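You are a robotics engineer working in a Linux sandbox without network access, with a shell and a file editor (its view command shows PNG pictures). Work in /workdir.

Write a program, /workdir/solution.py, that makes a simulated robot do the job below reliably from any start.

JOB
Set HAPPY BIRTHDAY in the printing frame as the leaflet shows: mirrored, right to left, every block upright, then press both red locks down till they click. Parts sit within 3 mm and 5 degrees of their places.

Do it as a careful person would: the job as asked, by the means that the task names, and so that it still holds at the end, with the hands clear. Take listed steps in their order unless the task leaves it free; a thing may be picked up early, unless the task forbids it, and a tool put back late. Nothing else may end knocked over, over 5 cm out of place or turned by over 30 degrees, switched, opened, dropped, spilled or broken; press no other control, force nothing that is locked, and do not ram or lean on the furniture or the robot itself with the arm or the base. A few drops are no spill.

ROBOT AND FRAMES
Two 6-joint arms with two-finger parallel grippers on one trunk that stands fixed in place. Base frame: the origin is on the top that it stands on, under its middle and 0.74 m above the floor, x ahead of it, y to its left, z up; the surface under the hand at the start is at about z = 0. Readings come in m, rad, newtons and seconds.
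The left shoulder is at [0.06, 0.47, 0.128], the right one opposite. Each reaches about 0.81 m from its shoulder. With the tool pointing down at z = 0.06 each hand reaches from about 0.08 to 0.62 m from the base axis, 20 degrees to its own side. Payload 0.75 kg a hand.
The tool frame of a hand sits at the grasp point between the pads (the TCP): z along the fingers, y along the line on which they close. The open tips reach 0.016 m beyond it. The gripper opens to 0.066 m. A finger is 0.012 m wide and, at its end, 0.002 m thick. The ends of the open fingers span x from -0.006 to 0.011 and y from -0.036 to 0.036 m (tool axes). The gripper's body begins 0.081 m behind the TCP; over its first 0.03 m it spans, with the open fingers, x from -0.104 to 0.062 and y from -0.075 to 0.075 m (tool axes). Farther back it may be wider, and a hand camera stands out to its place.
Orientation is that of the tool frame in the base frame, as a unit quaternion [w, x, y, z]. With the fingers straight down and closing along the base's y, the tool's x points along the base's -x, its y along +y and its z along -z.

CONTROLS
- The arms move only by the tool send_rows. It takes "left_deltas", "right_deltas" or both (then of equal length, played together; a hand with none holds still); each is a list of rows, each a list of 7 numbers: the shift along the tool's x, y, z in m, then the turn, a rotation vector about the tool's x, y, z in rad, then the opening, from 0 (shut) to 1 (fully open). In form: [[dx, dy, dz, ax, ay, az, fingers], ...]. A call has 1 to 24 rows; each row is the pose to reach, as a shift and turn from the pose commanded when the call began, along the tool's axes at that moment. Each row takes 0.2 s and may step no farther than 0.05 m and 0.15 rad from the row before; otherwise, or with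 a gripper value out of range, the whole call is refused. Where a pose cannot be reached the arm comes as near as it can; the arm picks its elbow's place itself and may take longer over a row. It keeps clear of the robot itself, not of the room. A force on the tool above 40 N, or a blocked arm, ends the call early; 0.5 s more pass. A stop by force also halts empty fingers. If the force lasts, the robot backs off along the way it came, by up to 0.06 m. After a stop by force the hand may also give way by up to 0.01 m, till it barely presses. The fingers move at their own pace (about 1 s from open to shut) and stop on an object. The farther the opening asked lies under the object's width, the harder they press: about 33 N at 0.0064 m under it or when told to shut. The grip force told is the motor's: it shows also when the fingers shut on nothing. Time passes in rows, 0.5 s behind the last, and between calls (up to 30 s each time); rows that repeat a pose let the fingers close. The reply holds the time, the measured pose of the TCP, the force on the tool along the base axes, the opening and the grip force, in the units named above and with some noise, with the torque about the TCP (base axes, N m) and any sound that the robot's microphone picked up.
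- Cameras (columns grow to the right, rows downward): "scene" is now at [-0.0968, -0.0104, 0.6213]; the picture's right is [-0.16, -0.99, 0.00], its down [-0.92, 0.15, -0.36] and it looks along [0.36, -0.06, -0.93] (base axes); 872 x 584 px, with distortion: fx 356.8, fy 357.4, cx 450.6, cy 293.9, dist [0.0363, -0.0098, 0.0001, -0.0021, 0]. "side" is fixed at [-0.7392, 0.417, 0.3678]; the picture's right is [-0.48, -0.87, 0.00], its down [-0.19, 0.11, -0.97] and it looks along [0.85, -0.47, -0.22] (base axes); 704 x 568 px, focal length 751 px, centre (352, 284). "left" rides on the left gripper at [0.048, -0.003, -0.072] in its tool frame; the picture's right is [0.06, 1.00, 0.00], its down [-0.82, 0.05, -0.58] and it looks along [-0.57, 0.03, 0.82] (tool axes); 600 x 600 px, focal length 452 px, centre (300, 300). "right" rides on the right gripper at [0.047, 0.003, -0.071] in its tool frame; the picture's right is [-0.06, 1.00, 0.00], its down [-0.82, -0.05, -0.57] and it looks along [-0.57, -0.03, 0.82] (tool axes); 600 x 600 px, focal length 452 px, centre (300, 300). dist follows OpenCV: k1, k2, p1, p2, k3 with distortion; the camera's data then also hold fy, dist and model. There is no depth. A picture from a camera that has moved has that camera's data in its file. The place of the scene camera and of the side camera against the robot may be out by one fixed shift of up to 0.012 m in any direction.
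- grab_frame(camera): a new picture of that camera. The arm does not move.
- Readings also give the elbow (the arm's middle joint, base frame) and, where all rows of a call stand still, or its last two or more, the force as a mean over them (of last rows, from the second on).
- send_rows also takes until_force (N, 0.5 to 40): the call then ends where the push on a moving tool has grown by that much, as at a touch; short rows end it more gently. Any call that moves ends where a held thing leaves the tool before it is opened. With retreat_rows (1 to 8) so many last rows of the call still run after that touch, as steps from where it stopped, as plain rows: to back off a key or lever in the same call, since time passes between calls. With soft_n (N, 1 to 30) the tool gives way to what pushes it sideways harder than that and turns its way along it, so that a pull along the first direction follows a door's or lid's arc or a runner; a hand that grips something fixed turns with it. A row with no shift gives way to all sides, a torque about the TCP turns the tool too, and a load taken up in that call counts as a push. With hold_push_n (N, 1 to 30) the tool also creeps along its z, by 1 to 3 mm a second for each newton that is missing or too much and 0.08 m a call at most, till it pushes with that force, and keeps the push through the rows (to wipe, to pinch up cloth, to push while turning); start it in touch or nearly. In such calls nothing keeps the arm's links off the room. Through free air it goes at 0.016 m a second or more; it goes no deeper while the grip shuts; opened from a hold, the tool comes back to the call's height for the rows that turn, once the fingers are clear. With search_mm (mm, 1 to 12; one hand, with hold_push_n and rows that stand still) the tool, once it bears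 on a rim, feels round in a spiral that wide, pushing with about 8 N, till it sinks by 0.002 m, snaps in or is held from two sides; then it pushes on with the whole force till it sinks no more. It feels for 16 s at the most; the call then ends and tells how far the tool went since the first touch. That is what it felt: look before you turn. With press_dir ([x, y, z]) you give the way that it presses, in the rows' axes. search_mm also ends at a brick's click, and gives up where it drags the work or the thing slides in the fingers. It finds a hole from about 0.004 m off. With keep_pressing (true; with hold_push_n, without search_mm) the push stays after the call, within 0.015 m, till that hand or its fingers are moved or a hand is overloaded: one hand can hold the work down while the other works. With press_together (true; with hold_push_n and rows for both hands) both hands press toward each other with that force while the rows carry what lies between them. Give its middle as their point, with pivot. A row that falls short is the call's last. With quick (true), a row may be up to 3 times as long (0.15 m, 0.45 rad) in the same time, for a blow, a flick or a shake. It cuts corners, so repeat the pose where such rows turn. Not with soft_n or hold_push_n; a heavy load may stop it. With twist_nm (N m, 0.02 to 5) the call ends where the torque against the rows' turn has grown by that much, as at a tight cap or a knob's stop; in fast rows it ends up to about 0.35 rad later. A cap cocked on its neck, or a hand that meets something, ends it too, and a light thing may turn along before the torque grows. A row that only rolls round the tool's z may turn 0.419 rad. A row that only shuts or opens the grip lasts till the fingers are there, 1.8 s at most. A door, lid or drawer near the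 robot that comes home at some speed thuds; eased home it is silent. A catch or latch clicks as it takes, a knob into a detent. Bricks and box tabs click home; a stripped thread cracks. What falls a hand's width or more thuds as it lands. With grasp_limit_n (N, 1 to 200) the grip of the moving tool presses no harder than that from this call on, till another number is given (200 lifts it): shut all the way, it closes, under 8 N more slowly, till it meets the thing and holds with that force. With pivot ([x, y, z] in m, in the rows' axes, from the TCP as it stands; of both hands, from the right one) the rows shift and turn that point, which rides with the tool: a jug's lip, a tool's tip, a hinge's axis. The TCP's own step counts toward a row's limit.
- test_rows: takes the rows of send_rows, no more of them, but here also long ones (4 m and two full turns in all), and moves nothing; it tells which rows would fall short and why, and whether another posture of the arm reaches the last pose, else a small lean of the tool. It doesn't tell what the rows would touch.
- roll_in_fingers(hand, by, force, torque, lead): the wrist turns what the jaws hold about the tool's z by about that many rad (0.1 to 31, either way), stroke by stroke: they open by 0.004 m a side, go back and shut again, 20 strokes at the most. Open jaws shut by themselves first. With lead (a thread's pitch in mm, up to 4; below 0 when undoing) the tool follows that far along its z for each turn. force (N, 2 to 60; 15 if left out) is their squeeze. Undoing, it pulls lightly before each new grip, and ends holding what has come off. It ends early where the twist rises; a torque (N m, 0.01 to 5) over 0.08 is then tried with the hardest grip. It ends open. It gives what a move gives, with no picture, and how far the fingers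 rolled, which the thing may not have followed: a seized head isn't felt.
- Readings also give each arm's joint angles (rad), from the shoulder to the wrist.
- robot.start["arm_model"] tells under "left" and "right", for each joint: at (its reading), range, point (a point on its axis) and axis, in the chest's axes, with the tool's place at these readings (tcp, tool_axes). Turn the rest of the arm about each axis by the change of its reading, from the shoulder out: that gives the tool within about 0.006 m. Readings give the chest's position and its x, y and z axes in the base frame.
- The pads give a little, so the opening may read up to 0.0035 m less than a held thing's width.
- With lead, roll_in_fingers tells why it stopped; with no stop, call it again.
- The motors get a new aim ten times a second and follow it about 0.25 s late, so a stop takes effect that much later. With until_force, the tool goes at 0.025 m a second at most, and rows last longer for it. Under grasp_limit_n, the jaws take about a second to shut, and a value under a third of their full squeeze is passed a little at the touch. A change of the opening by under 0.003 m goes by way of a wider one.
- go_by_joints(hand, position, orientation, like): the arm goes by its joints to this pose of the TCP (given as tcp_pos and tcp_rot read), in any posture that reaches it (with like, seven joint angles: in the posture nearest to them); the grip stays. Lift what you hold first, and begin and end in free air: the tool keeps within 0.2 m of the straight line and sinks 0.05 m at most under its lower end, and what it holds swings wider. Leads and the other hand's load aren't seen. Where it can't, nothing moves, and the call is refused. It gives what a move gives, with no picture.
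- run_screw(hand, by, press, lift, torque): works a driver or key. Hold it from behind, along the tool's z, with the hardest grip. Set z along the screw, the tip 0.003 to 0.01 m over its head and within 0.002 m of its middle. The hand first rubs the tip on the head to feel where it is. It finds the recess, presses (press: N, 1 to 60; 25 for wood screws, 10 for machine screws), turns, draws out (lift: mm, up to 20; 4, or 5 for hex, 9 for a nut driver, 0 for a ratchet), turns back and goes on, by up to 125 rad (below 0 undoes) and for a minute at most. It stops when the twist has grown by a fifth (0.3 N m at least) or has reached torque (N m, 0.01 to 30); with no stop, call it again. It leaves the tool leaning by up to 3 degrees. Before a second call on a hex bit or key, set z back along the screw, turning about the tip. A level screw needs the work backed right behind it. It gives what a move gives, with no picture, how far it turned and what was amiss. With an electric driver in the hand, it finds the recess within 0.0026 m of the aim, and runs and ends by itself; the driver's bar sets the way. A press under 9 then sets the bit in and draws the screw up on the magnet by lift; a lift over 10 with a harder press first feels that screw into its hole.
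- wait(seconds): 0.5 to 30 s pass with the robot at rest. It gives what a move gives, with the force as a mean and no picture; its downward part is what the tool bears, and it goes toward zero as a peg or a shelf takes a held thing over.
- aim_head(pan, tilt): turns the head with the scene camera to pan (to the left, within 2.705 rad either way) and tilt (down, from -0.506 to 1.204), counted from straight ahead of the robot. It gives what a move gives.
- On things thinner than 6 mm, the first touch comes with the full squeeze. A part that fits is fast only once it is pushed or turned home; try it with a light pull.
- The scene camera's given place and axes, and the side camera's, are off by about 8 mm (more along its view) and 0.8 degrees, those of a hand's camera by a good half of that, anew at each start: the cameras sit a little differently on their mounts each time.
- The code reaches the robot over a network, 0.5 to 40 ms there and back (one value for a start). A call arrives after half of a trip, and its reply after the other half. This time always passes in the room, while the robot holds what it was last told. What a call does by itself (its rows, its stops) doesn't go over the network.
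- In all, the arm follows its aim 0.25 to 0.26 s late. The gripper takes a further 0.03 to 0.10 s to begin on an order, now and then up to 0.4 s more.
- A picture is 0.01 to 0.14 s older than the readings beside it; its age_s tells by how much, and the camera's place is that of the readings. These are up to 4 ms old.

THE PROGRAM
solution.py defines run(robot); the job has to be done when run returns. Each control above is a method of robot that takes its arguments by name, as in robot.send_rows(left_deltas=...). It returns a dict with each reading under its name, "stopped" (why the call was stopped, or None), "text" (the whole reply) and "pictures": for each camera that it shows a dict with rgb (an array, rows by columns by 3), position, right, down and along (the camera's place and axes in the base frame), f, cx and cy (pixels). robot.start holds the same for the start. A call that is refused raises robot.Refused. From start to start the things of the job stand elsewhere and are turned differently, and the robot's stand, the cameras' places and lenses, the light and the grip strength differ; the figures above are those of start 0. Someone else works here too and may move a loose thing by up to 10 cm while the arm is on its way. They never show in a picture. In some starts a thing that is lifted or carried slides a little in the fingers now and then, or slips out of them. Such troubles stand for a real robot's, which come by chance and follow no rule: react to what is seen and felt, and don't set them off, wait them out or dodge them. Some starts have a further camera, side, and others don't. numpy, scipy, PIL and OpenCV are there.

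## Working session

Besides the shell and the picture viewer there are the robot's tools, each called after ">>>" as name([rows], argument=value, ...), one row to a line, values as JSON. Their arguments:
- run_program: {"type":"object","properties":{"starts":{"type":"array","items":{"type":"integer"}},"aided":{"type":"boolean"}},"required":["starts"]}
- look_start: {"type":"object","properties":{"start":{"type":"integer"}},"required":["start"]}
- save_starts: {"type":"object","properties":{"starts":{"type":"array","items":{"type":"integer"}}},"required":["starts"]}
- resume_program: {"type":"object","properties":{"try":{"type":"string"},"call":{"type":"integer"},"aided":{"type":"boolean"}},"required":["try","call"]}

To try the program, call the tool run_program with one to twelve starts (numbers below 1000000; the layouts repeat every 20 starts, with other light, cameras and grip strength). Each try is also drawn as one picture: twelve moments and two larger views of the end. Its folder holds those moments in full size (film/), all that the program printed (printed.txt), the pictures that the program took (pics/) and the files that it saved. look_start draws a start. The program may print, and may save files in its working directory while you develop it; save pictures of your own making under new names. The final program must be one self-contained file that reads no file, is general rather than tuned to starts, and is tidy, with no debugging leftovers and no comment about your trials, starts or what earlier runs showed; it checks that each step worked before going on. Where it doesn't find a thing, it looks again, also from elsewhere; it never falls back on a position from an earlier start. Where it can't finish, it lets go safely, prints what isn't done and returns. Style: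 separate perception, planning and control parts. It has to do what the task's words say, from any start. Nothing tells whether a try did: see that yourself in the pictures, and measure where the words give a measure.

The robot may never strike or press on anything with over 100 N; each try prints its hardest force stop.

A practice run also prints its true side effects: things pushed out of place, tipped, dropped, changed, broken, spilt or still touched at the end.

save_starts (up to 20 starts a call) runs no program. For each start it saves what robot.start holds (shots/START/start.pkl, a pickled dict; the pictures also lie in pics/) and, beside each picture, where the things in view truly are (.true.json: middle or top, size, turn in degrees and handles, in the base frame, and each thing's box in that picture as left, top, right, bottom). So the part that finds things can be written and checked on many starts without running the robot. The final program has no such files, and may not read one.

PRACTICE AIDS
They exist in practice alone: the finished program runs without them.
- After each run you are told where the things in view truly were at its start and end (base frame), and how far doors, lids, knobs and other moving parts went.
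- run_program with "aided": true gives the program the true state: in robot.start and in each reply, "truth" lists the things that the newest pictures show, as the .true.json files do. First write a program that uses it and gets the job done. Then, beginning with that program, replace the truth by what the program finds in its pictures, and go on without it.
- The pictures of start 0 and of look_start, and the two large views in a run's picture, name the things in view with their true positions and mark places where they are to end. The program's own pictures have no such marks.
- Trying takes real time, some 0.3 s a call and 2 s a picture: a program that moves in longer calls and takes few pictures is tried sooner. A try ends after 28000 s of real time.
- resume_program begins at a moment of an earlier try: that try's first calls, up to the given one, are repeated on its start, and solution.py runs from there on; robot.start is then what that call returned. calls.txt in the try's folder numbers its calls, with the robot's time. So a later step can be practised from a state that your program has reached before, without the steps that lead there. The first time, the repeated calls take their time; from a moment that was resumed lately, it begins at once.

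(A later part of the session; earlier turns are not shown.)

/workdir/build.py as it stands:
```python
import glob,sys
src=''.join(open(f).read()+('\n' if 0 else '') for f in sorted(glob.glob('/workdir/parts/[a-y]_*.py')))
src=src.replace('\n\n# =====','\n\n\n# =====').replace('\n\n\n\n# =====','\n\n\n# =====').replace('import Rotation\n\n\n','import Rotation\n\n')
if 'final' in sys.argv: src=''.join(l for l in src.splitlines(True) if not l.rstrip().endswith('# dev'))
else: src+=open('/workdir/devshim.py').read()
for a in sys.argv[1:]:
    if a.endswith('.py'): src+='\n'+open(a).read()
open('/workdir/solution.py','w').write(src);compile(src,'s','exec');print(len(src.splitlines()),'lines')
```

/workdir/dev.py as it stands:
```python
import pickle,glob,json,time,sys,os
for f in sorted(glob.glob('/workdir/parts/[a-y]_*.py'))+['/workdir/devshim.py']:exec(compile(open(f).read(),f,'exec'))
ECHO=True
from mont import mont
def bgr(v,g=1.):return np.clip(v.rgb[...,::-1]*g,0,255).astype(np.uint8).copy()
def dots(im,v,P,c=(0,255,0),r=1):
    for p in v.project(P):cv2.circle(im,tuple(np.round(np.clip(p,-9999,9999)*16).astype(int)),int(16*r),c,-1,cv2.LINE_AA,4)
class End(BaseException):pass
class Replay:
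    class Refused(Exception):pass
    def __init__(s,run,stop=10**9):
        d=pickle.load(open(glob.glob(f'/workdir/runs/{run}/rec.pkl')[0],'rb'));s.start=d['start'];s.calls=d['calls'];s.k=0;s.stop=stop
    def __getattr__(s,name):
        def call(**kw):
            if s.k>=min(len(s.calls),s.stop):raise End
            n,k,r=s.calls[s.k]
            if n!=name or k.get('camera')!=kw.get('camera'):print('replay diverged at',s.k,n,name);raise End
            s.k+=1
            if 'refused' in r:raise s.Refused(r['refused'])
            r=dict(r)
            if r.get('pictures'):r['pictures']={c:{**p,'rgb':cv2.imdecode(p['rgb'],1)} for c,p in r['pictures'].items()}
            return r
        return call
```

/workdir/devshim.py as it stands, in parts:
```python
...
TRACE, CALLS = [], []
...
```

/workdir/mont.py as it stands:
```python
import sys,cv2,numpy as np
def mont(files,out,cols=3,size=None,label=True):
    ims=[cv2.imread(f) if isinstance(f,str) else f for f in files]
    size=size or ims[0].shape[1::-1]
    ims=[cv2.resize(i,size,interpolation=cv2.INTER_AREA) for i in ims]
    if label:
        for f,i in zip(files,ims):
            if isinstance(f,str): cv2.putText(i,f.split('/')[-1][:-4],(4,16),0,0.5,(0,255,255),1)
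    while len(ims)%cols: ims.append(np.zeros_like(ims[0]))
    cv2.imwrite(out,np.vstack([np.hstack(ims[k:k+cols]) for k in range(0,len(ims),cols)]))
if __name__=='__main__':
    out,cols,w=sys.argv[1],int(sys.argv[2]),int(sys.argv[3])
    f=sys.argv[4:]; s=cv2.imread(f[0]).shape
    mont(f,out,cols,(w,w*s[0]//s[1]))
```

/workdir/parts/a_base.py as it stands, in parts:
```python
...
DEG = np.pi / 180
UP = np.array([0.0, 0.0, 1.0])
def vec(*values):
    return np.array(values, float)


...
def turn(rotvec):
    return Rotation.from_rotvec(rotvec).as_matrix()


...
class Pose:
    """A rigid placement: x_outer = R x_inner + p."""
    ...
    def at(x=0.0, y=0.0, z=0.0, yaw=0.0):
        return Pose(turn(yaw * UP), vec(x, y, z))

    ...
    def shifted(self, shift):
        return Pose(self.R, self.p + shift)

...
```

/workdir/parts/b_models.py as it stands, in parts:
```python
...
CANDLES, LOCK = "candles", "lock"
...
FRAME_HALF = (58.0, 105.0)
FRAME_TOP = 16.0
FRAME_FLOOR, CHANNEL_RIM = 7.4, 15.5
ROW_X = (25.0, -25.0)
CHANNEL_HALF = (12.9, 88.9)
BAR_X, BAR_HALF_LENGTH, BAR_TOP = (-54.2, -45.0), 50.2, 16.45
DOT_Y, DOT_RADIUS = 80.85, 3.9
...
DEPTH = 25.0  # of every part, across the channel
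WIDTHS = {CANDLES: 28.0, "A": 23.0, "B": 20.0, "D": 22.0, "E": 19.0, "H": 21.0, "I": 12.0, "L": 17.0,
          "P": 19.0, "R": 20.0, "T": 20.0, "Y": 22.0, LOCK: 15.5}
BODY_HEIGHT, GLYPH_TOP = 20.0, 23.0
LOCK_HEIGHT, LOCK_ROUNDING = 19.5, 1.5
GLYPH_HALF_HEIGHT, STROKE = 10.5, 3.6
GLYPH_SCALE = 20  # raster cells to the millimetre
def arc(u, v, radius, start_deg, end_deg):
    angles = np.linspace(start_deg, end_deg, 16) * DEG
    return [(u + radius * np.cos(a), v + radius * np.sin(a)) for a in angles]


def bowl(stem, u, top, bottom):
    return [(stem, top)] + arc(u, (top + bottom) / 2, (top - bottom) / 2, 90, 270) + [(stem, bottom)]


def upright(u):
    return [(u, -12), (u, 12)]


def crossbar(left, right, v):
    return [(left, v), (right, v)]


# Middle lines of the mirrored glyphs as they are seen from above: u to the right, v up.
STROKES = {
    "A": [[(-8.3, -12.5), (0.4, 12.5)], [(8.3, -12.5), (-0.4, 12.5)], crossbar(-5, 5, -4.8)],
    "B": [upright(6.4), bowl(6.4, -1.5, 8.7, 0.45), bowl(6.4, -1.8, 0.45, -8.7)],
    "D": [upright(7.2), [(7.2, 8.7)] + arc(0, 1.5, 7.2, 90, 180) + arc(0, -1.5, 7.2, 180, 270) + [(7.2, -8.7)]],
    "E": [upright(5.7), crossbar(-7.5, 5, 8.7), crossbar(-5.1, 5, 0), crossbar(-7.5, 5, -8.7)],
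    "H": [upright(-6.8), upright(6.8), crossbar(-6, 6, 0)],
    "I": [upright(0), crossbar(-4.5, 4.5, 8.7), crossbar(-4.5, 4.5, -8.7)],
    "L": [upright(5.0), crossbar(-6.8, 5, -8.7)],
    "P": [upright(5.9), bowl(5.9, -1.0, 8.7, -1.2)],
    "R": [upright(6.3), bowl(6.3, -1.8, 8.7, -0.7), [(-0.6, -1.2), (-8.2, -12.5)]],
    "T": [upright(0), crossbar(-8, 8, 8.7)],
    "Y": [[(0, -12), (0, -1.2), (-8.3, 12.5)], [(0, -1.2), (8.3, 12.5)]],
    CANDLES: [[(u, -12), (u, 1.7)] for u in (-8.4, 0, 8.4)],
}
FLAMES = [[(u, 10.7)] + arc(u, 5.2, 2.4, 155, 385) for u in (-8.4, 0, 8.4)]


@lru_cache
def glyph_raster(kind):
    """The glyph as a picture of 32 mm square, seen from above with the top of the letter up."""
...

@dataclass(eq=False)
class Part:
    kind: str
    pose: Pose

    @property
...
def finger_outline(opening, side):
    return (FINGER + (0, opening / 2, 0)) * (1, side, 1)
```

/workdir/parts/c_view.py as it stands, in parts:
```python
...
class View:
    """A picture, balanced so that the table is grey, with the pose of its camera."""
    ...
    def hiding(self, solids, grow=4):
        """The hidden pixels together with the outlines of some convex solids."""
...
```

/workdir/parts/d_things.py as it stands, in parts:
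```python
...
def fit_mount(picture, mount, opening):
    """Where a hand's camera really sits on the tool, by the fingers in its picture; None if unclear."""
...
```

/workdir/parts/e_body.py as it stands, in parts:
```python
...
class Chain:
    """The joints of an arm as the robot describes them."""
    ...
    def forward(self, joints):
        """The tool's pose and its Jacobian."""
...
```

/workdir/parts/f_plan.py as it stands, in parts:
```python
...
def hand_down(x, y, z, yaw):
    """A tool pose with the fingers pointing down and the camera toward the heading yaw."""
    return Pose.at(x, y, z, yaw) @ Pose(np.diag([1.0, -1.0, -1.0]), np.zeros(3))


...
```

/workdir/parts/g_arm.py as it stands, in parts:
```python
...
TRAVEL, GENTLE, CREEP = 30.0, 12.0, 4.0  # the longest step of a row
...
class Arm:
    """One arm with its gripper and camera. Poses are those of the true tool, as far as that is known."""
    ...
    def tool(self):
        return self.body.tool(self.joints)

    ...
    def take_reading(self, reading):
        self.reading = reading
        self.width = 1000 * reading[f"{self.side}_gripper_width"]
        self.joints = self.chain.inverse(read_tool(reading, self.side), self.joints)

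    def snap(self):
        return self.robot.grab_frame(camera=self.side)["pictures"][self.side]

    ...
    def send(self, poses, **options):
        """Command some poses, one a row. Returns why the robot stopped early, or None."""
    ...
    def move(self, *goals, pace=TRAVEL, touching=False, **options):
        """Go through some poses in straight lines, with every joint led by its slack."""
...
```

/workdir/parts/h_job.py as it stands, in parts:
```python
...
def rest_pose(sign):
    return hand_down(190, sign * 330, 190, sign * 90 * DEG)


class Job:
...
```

View /workdir/v/m.png

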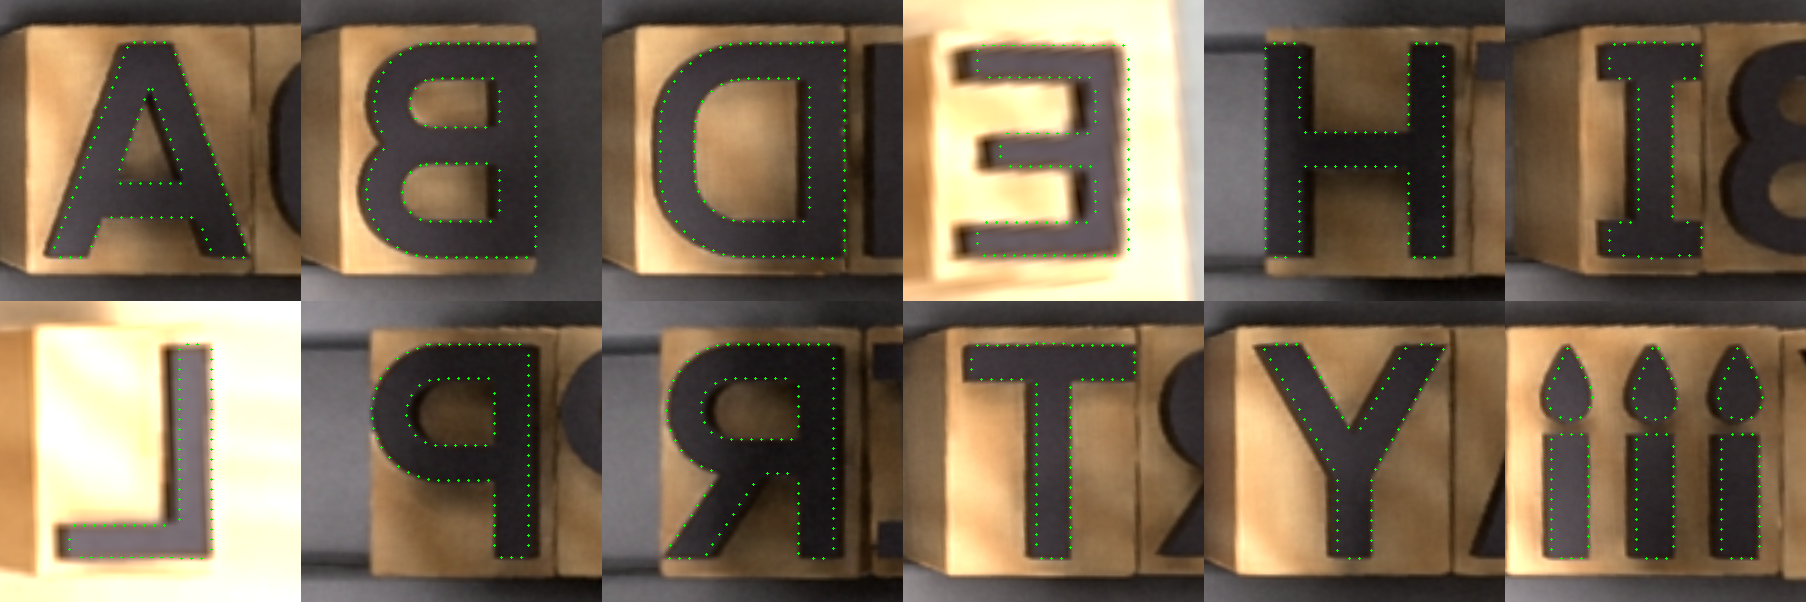

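```bash
cd /workdir && python3 - <<'EOF'
import re
s=open('parts/b_models.py').read()
a=s.index('STROKES = {');b=s.index('@lru_cache\ndef glyph_raster')
s=s[:a]+'''STROKES = {
    "A": [[(-8.75, -12.5), (0.3, 12.5)], [(8.75, -12.5), (-0.3, 12.5)], crossbar(-5, 5, -5.0)],
    "B": [upright(6.65), bowl(6.65, -1.65, 9, 0.45), bowl(6.65, -2.0, 0.45, -9)],
    "D": [upright(7.5), [(7.5, 9)] + arc(-0.8, 2.3, 6.7, 90, 180) + arc(-0.8, -2.3, 6.7, 180, 270) + [(7.5, -9)]],
    "E": [upright(5.9), crossbar(-7.6, 5, 9), crossbar(-5.2, 5, 0), crossbar(-7.6, 5, -9)],
    "H": [upright(-7.2), upright(7.2), crossbar(-6, 6, 0)],
    "I": [upright(0), crossbar(-4.6, 4.6, 9), crossbar(-4.6, 4.6, -9)],
    "L": [upright(5.4), crossbar(-7.15, 5, -9)],
    "P": [upright(6.0), bowl(6.0, -1.1, 9, -1.2)],
    "R": [upright(6.4), bowl(6.4, -2.1, 9, -0.55), [(-0.55, -1.2), (-8.15, -12.5)]],
    "T": [upright(0), crossbar(-8.15, 8.15, 9)],
    "Y": [[(0, -12), (0, -2.1), (-8.3, 12.5)], [(0, -2.1), (8.3, 12.5)]],
    CANDLES: [[(u, -12), (u, 1.7)] for u in (-8.65, -8.4, -0.13, 0.13, 8.4, 8.65)],
}
FLAMES = [[(u, 11.0)] + arc(u, 5.35, 2.25, 155, 385) for u in (-8.5, 0, 8.5)]


'''+s[b:]
s=s.replace('GLYPH_HALF_HEIGHT, STROKE = 10.5, 3.6','GLYPH_HALF_HEIGHT, STROKE = 10.75, 3.45').replace('"L": 17.0','"L": 18.0')
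s=s.replace('FRAME_TOP = 16.0','FRAME_TOP = 16.6').replace('= 7.4, 15.5','= 8.0, 16.1').replace('50.2, 16.45','50.2, 17.05').replace('LOCK_HEIGHT, LOCK_ROUNDING = 19.5','LOCK_HEIGHT, LOCK_ROUNDING = 20.0')
s=s.replace('\n\n\n\n@dataclass','\n\n\n@dataclass')
open('parts/b_models.py','w').write(s)
EOF
cat > t28.py <<'EOF'
exec(open('dev.py').read())
for s in range(20):
    st=pickle.load(open(f'shots/{s}/start.pkl','rb'));T=json.load(open(f'shots/{s}/pics/000_scene.true.json'))['things']
    f=[t for t in T if 'frame' in t['name']][0];F=Pose.at(f['centre'][0]*1e3,f['centre'][1]*1e3,0,(f['yaw']+90)*DEG)
    L,R=Chain(st,'left').points[0],Chain(st,'right').points[0]
    r=lambda S,x,y:np.linalg.norm((F((x,y,0))-S)[:2]).round()
    B=[np.array(t['centre'])*1e3 for t in T if 'block' in t['name']]
    print(s,F.p[:2],round(F.yaw/DEG),'R lock far/near',r(R,25,86),r(R,-25,86),'L B',r(L,-25,-77),'min r',min(np.linalg.norm((b-(L if b[1]>0 else R))[:2]) for b in B).round(),'max x',max(b[0] for b in B),'min x',min(b[0] for b in B),st['chest position'])
EOF
python3 t28.py; python3 mont.py v/m.png 5 380 $(for s in $(seq 0 19); do echo shots/$s/pics/000_scene.png; done)
```

```text
0 [161.   1.] -1 R lock far/near 571.0 562.0 L B 551.0 min r 169.0 max x 240.0 min x 55.0 [-0.0, 0.0003, 0.1281]
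1 [156. -12.] -1 R lock far/near 557.0 549.0 L B 563.0 min r 164.0 max x 240.0 min x 53.0 [-0.0001, 0.0001, 0.1277]
2 [168.  15.] -1 R lock far/near 586.0 578.0 L B 538.0 min r 154.0 max x 233.0 min x 48.0 [-0.0001, -0.0001, 0.1281]
3 [156.   1.] -7 R lock far/near 569.0 565.0 L B 546.0 min r 175.0 max x 240.0 min x 60.0 [-0.0001, 0.0, 0.1279]
4 [171.  -9.] 9 R lock far/near 563.0 547.0 L B 568.0 min r 175.0 max x 240.0 min x 59.0 [-0.0002, 0.0001, 0.1279]
5 [147.  11.] 1 R lock far/near 578.0 570.0 L B 540.0 min r 170.0 max x 243.0 min x 60.0 [0.0001, -0.0, 0.1279]
6 [145.  14.] -2 R lock far/near 580.0 574.0 L B 535.0 min r 170.0 max x 240.0 min x 59.0 [0.0001, 0.0001, 0.1279]
7 [178.  -6.] 1 R lock far/near 568.0 557.0 L B 562.0 min r 159.0 max x 239.0 min x 57.0 [-0.0001, 0.0001, 0.128]
8 [151.  -4.] 4 R lock far/near 565.0 554.0 L B 557.0 min r 167.0 max x 242.0 min x 52.0 [0.0001, -0.0002, 0.1279]
9 [156.  17.] 2 R lock far/near 586.0 576.0 L B 536.0 min r 154.0 max x 216.0 min x 26.0 [0.0, -0.0002, 0.1281]
10 [175.   1.] 9 R lock far/near 574.0 558.0 L B 558.0 min r 180.0 max x 243.0 min x 58.0 [-0.0, -0.0002, 0.128]
11 [151.   0.] -14 R lock far/near 564.0 566.0 L B 541.0 min r 165.0 max x 240.0 min x 57.0 [-0.0, -0.0001, 0.128]
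12 [163.  -6.] 4 R lock far/near 565.0 553.0 L B 561.0 min r 145.0 max x 240.0 min x 54.0 [0.0, 0.0001, 0.1281]
13 [173.   4.] 13 R lock far/near 576.0 557.0 L B 557.0 min r 155.0 max x 240.0 min x 53.0 [-0.0002, -0.0001, 0.1279]
14 [172.   3.] -3 R lock far/near 575.0 568.0 L B 549.0 min r 156.0 max x 240.0 min x 54.0 [-0.0002, 0.0001, 0.1278]
15 [185.  13.] -4 R lock far/near 588.0 580.0 L B 541.0 min r 159.0 max x 243.0 min x 61.0 [0.0, 0.0001, 0.1281]
16 [153.   3.] -7 R lock far/near 570.0 567.0 L B 544.0 min r 158.0 max x 240.0 min x 52.0 [-0.0001, 0.0001, 0.1281]
17 [151. -17.] 0 R lock far/near 551.0 543.0 L B 568.0 min r 175.0 max x 240.0 min x 56.0 [-0.0001, 0.0, 0.1279]
18 [161.  -3.] -18 R lock far/near 562.0 566.0 L B 541.0 min r 169.0 max x 244.0 min x 64.0 [0.0, -0.0, 0.1282]
19 [150.   0.] 6 R lock far/near 568.0 556.0 L B 554.0 min r 175.0 max x 240.0 min x 58.0 [0.0001, -0.0001, 0.128]
```

View /workdir/v/m.png

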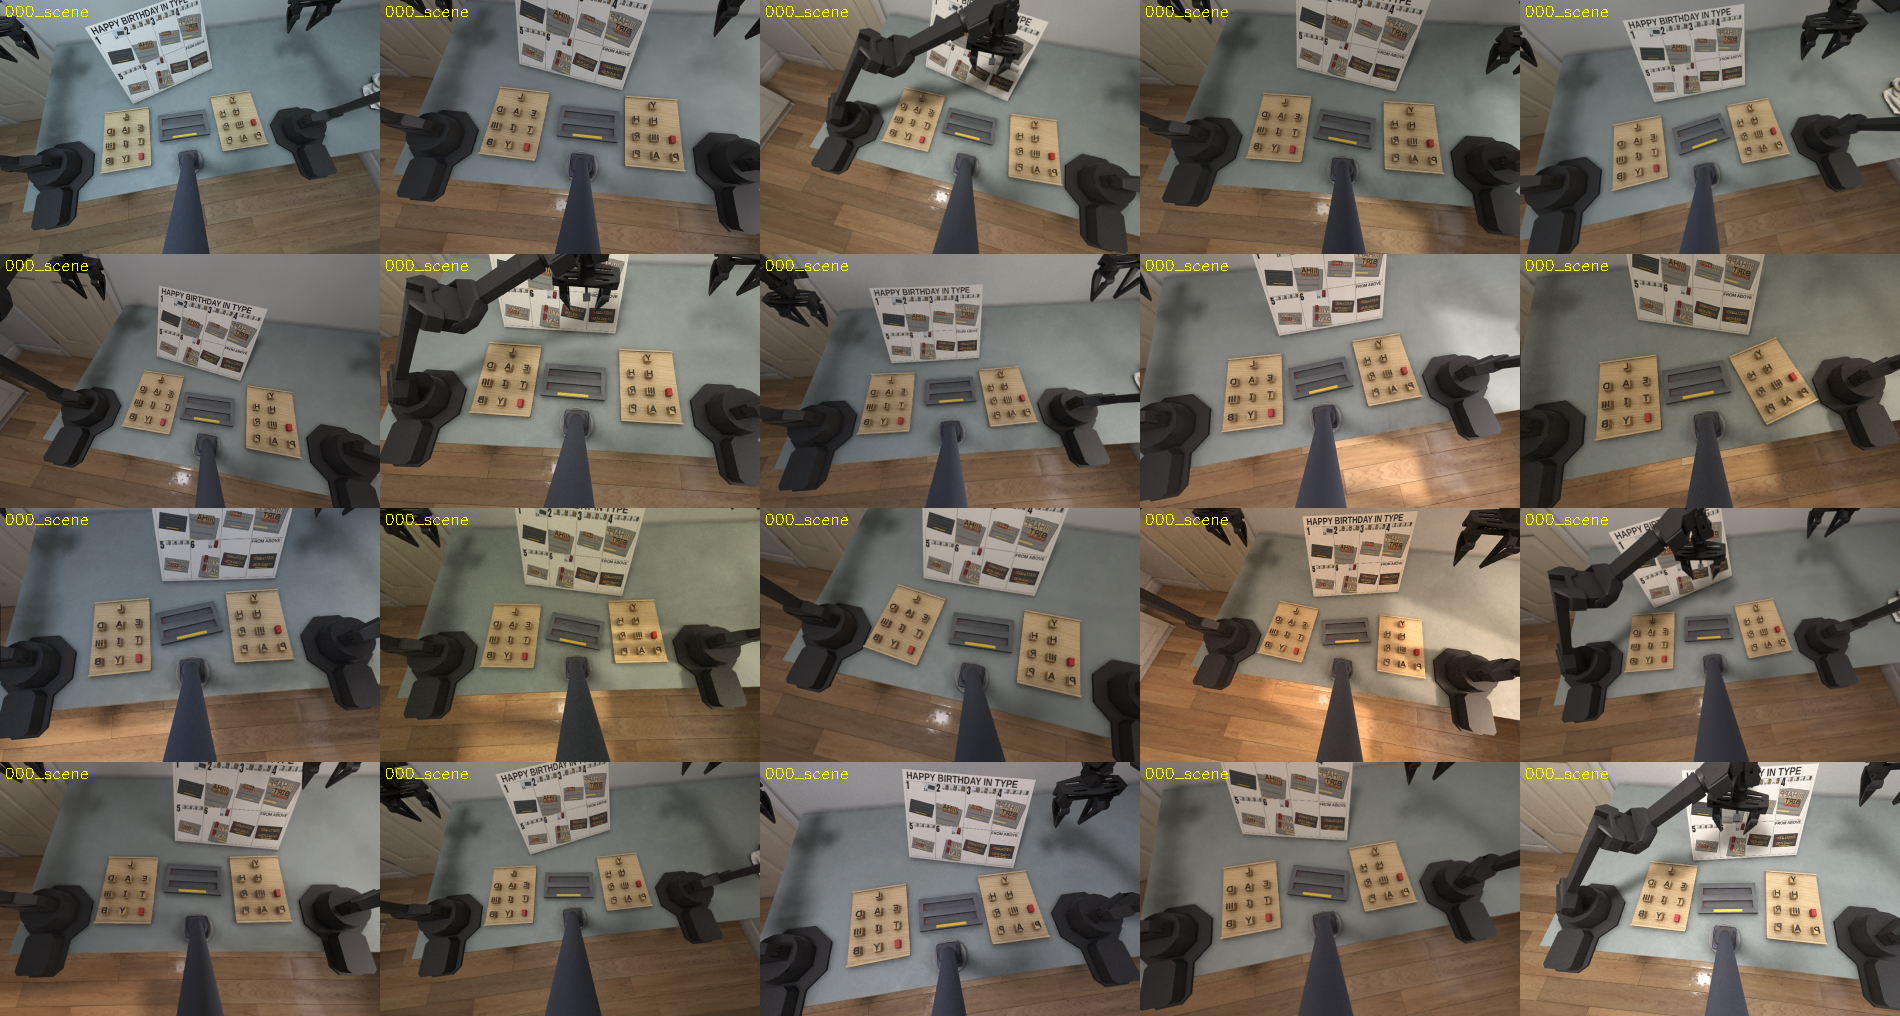

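```bash
cd /workdir && cat > x3.py <<'EOF'
def _run(robot):
    job=Job(robot);rng=np.random.default_rng(2)
    def anchor(arm):
        P=arm.commanded;x,y,z,w=Rotation.from_matrix(P.R).as_quat()
        arm.take_reading(robot.go_by_joints(hand=arm.side,position=list(P.p/1000),orientation=[w,x,y,z]))
    for arm in job.arms:
        here=arm.tool;arm.move(Pose(here.R, vec(200, arm.sign * max(330, abs(here.p[1])), max(here.p[2], 220))), rest_pose(arm.sign))
        anchor(arm);arm.slack.learn=lambda *a:None;arm.slack.state[:,0]=vec(0,14,10,0,0,0)/1e3
    TRACE.clear()
    for arm in job.arms:
        for k in range(24):
            y=rng.uniform(20,230);x=rng.uniform(140,190)
            P=hand_down(x,arm.sign*y,rng.uniform(120,140),arm.heading+rng.uniform(-1.2,1.2))@Pose(turn(vec(rng.uniform(-.1,.1),rng.uniform(-.7,.7),0)),np.zeros(3))
            try:
                arm.move(P,pace=22)
                arm.move(P.shifted(rng.uniform(-20,20,3))@Pose(turn(rng.uniform(-.05,.05,3)),np.zeros(3)),pace=GENTLE)
            except robot.Refused as e:print(e);arm.move(rest_pose(arm.sign),pace=15)
        arm.move(rest_pose(arm.sign),pace=22)
    n=len(TRACE)
    arm=job.arms[0];arm.opening=0
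    arm.move(hand_down(140,40,100,arm.heading));arm.move(hand_down(138,40,26,arm.heading),pace=GENTLE);arm.snap()
    for k in range(8):
        arm.send([arm.commanded.shifted(vec(5,0,0))]*3);print(arm.tool.p,arm.reading['left_mean force'])
    arm.snap();arm.move(arm.tool.shifted(60*UP),rest_pose(1));del TRACE[n:]
EOF
python3 build.py x3.py
```

```text
1198 lines
```

>>> run_program(starts=[0], aided=true)

```text
start 0: the program ran to its end; ended at 374 s after 138 calls; force stops 0; side effects: none; picture: runs/010_start0/film.png
truly, at the start (base frame, m): printing frame middle [0.161, 0.001, 0.009], turned -91.0 degrees; candle ornament block middle [0.12, -0.235, 0.02], turned -90.0 degrees; letter h block middle [0.18, -0.175, 0.02], turned -88.0 degrees; letter a block middle [0.175, 0.239, 0.02], turned -93.0 degrees; letter p block middle [0.06, -0.175, 0.02], turned -94.0 degrees; letter p block middle [0.06, -0.295, 0.02], turned -87.0 degrees; letter y block middle [0.24, -0.235, 0.02], turned -88.0 degrees; candle ornament block middle [0.115, 0.3, 0.02], turned -91.0 degrees; letter b block middle [0.055, 0.301, 0.02], turned -87.0 degrees; letter i block middle [0.115, 0.24, 0.02], turned -90.0 degrees; letter r block middle [0.12, -0.175, 0.02], turned -84.0 degrees; letter t block middle [0.114, 0.18, 0.02], turned -94.0 degrees; letter h block middle [0.18, -0.235, 0.02], turned -89.0 degrees; letter d block middle [0.175, 0.299, 0.02], turned -91.0 degrees; letter a block middle [0.06, -0.235, 0.02], turned -92.0 degrees; letter y block middle [0.055, 0.241, 0.02], turned -90.0 degrees
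truly, at the end (base frame, m): printing frame middle [0.161, 0.001, 0.009], turned -91.0 degrees; candle ornament block middle [0.12, -0.235, 0.02], turned -90.0 degrees; letter h block middle [0.18, -0.175, 0.02], turned -88.0 degrees; letter a block middle [0.175, 0.239, 0.02], turned -93.0 degrees; letter p block middle [0.06, -0.175, 0.02], turned -94.0 degrees; letter p block middle [0.06, -0.295, 0.02], turned -87.0 degrees; letter y block middle [0.24, -0.235, 0.02], turned -88.0 degrees; candle ornament block middle [0.115, 0.3, 0.02], turned -91.0 degrees; letter b block middle [0.055, 0.301, 0.02], turned -87.0 degrees; letter i block middle [0.115, 0.24, 0.02], turned -90.0 degrees; letter r block middle [0.12, -0.175, 0.02], turned -84.0 degrees; letter t block middle [0.114, 0.18, 0.02], turned -94.0 degrees; letter h block middle [0.18, -0.235, 0.02], turned -89.0 degrees; letter d block middle [0.175, 0.299, 0.02], turned -91.0 degrees; letter a block middle [0.06, -0.235, 0.02], turned -92.0 degrees; letter y block middle [0.055, 0.241, 0.02], turned -90.0 degrees
[138.   40.5  23.2] [-0.55, 0.88, 0.99]
[143.1  41.8  21.8] [-0.81, 2.85, 0.67]
[146.2  42.7  21.3] [-1.17, 3.73, 1.28]
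[146.3  42.6  21.4] [-3.04, 3.99, 1.88]
[146.4  42.5  21.5] [-5.24, 6.64, 3.91]
[146.5  42.5  21.5] [-6.99, 8.22, 4.21]
[146.5  42.5  21.5] [-8.99, 9.03, 5.68]
[146.6  42.5  21.5] [-10.6, 10.22, 6.67]
```

```bash
cd /workdir && cat > t29.py <<'EOF'
exec(open('dev.py').read())
np.set_printoptions(precision=2,suppress=True,linewidth=200)
def levers(ch,q):
    link,pts,ax=Pose.at(),[],[]
    for axis,point,R in zip(ch.axes,ch.points,turn(ch.axes*(q-ch.zero)[:,None])):
        pts.append(link(point));ax.append(link.R@axis);link=link@Pose(R,point-R@point)
    tool=link@ch.tool;pts=np.array(pts);ax=np.array(ax)
    M=[pts[2],pts[4],tool.p]
    return np.array([-np.cross(ax,m-pts)[:,2] for m in M]).T/100,tool   # joint x mass
rows=[]
for run in ('009_start0','009_start2','009_start5','010_start0'):
  d=pickle.load(open(f'runs/{run}/rec.pkl','rb'))
  for side in('left','right'):
    ch=Chain(d['start'],side)
    for t in d['trace']:
        if t['side']==side:
            l,tool=levers(ch,t['got']);rows.append(dict(t,L=l,J=ch.forward(t['got'])[1],R=tool.R,tilted=run[2]=='0'))
e=np.array([t['got']-t['command'] for t in rows])*1e3;D=np.array([t['directions'] for t in rows]);mv=np.array([abs(t['got']-t['before']) for t in rows])*1e3
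L=np.array([t['L'] for t in rows]);L[:,2:,0]=0;L[:,3:,1]=0;til=np.array([t['tilted'] for t in rows])
K=(D!=0)&(mv>8)
def model(x):
    tq=L@np.r_[x[0],1-x[1],x[1]];sag=tq*np.r_[0,x[2:6],0]
    return sag-D*(x[6:12]+x[12]*abs(sag)*np.array([1,1,x[13],x[14],x[14],1]))
x=least_squares(lambda x:np.r_[(model(x)-e)[K],(x[12:]-1)*.1],np.r_[.5,.5,3,3,3,3,5,5,5,2,2,5,.5,1,1],loss='soft_l1',f_scale=5).x
print(x);res=e-model(x)
for j in range(6):print(j+1,[ (res[K[:,j]&m,j].mean().round(1),res[K[:,j]&m,j].std().round(1)) for m in(~til,til)])
C=np.array([t['J']@r/1e3 for t,r in zip(rows,res*K)]);Ct=np.array([np.r_[t['R'].T@c[:3],t['R'].T@c[3:]*1e3] for t,c in zip(rows,C)])
k=K[:,[0,1,2,4,5]].all(1)
for m in(~til&k,til&k&K[:,3]):print(m.sum(),Ct[m].mean(0),Ct[m].std(0),abs(Ct[m]).max(0))
r=L[:,1,2]
for a,b in((0,2.5),(2.5,3.5),(3.5,4.5),(4.5,5.2),(5.2,7)):m=k&~til&(r>a)&(r<=b);print(a,m.sum(),Ct[m].mean(0))
EOF
python3 t29.py 2>&1 | sed 's/np.float64//g'
```

```text
[ 0.46  0.28  3.52  3.3  18.79 14.29  5.12  2.28 -3.27  1.68  1.77  4.95  0.53  2.28  0.25]
1 [((0.6), (2.7)), ((0.4), (2.2))]
2 [((0.1), (3.1)), ((-0.5), (2.3))]
3 [((-0.1), (4.5)), ((0.9), (3.8))]
4 [((-1.8), (2.7)), ((-0.7), (2.6))]
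5 [((0.4), (3.9)), ((-0.2), (3.2))]
6 [((0.8), (4.1)), ((0.2), (3.8))]
364 [-0.04 -0.09  0.03 -0.05  0.24 -0.04] [0.73 0.87 0.7  0.94 2.45 2.88] [2.52 2.97 2.63 5.33 8.4  8.66]
66 [ 0.17 -0.    0.06 -0.01  0.37  0.32] [0.56 0.57 0.64 2.29 2.34 2.94] [1.58 1.56 2.79 5.35 8.29 8.97]
0 74 [-0.13  0.01 -0.2  -0.01 -0.05 -0.31]
2.5 92 [-0.04 -0.18  0.01 -0.07  0.44  0.03]
3.5 95 [-0.04  0.06  0.13 -0.01  0.72  0.32]
4.5 83 [ 0.06 -0.16  0.17 -0.07  0.07 -0.03]
5.2 20 [-0.11 -0.44 -0.1  -0.26 -1.12 -1.15]
```

```bash
cd /workdir && cp -r parts parts_v1 && python3 - <<'EOF'
exec(open('dev.py').read())
# finger masks at several openings
ims=[]
for f,op in (('runs/008_start0/pics/467_left',0),('runs/005_start0/pics/455_left',24.1),('runs/005_start0/pics/461_left',34),(sorted(glob.glob('runs/005_start0/pics/*_left.png'))[5][:-4],66)):
    im=cv2.imread(f+'.png');im=np.clip(im*2.,0,255).astype(np.uint8);ims.append((im,op))
R=Replay('005_start0');arm=Arm(R,'left')
m=fit_mount(R.start['pictures']['left'],arm.read_mount,66.)
out=[]
for im,op in ims:
    v=View(dict(R.start['pictures']['left']),m)
    S=[]
    for side in(1,-1):
        o=finger_outline(op,side);root=[o[1]+2.6*(o[0]-o[1]),o[3]+1.9*(o[4]-o[3])]
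        S.append(np.vstack([o,root,root[1]+(0,40*side,0)]))
    h=v.hiding(S,6);c=cv2.findContours(h,cv2.RETR_LIST,cv2.CHAIN_APPROX_NONE)[0];cv2.drawContours(im,c,-1,(0,255,0),1);out.append(im)
mont(out,'v/m.png',4,(400,400))
EOF
```

```text
(no output)
```

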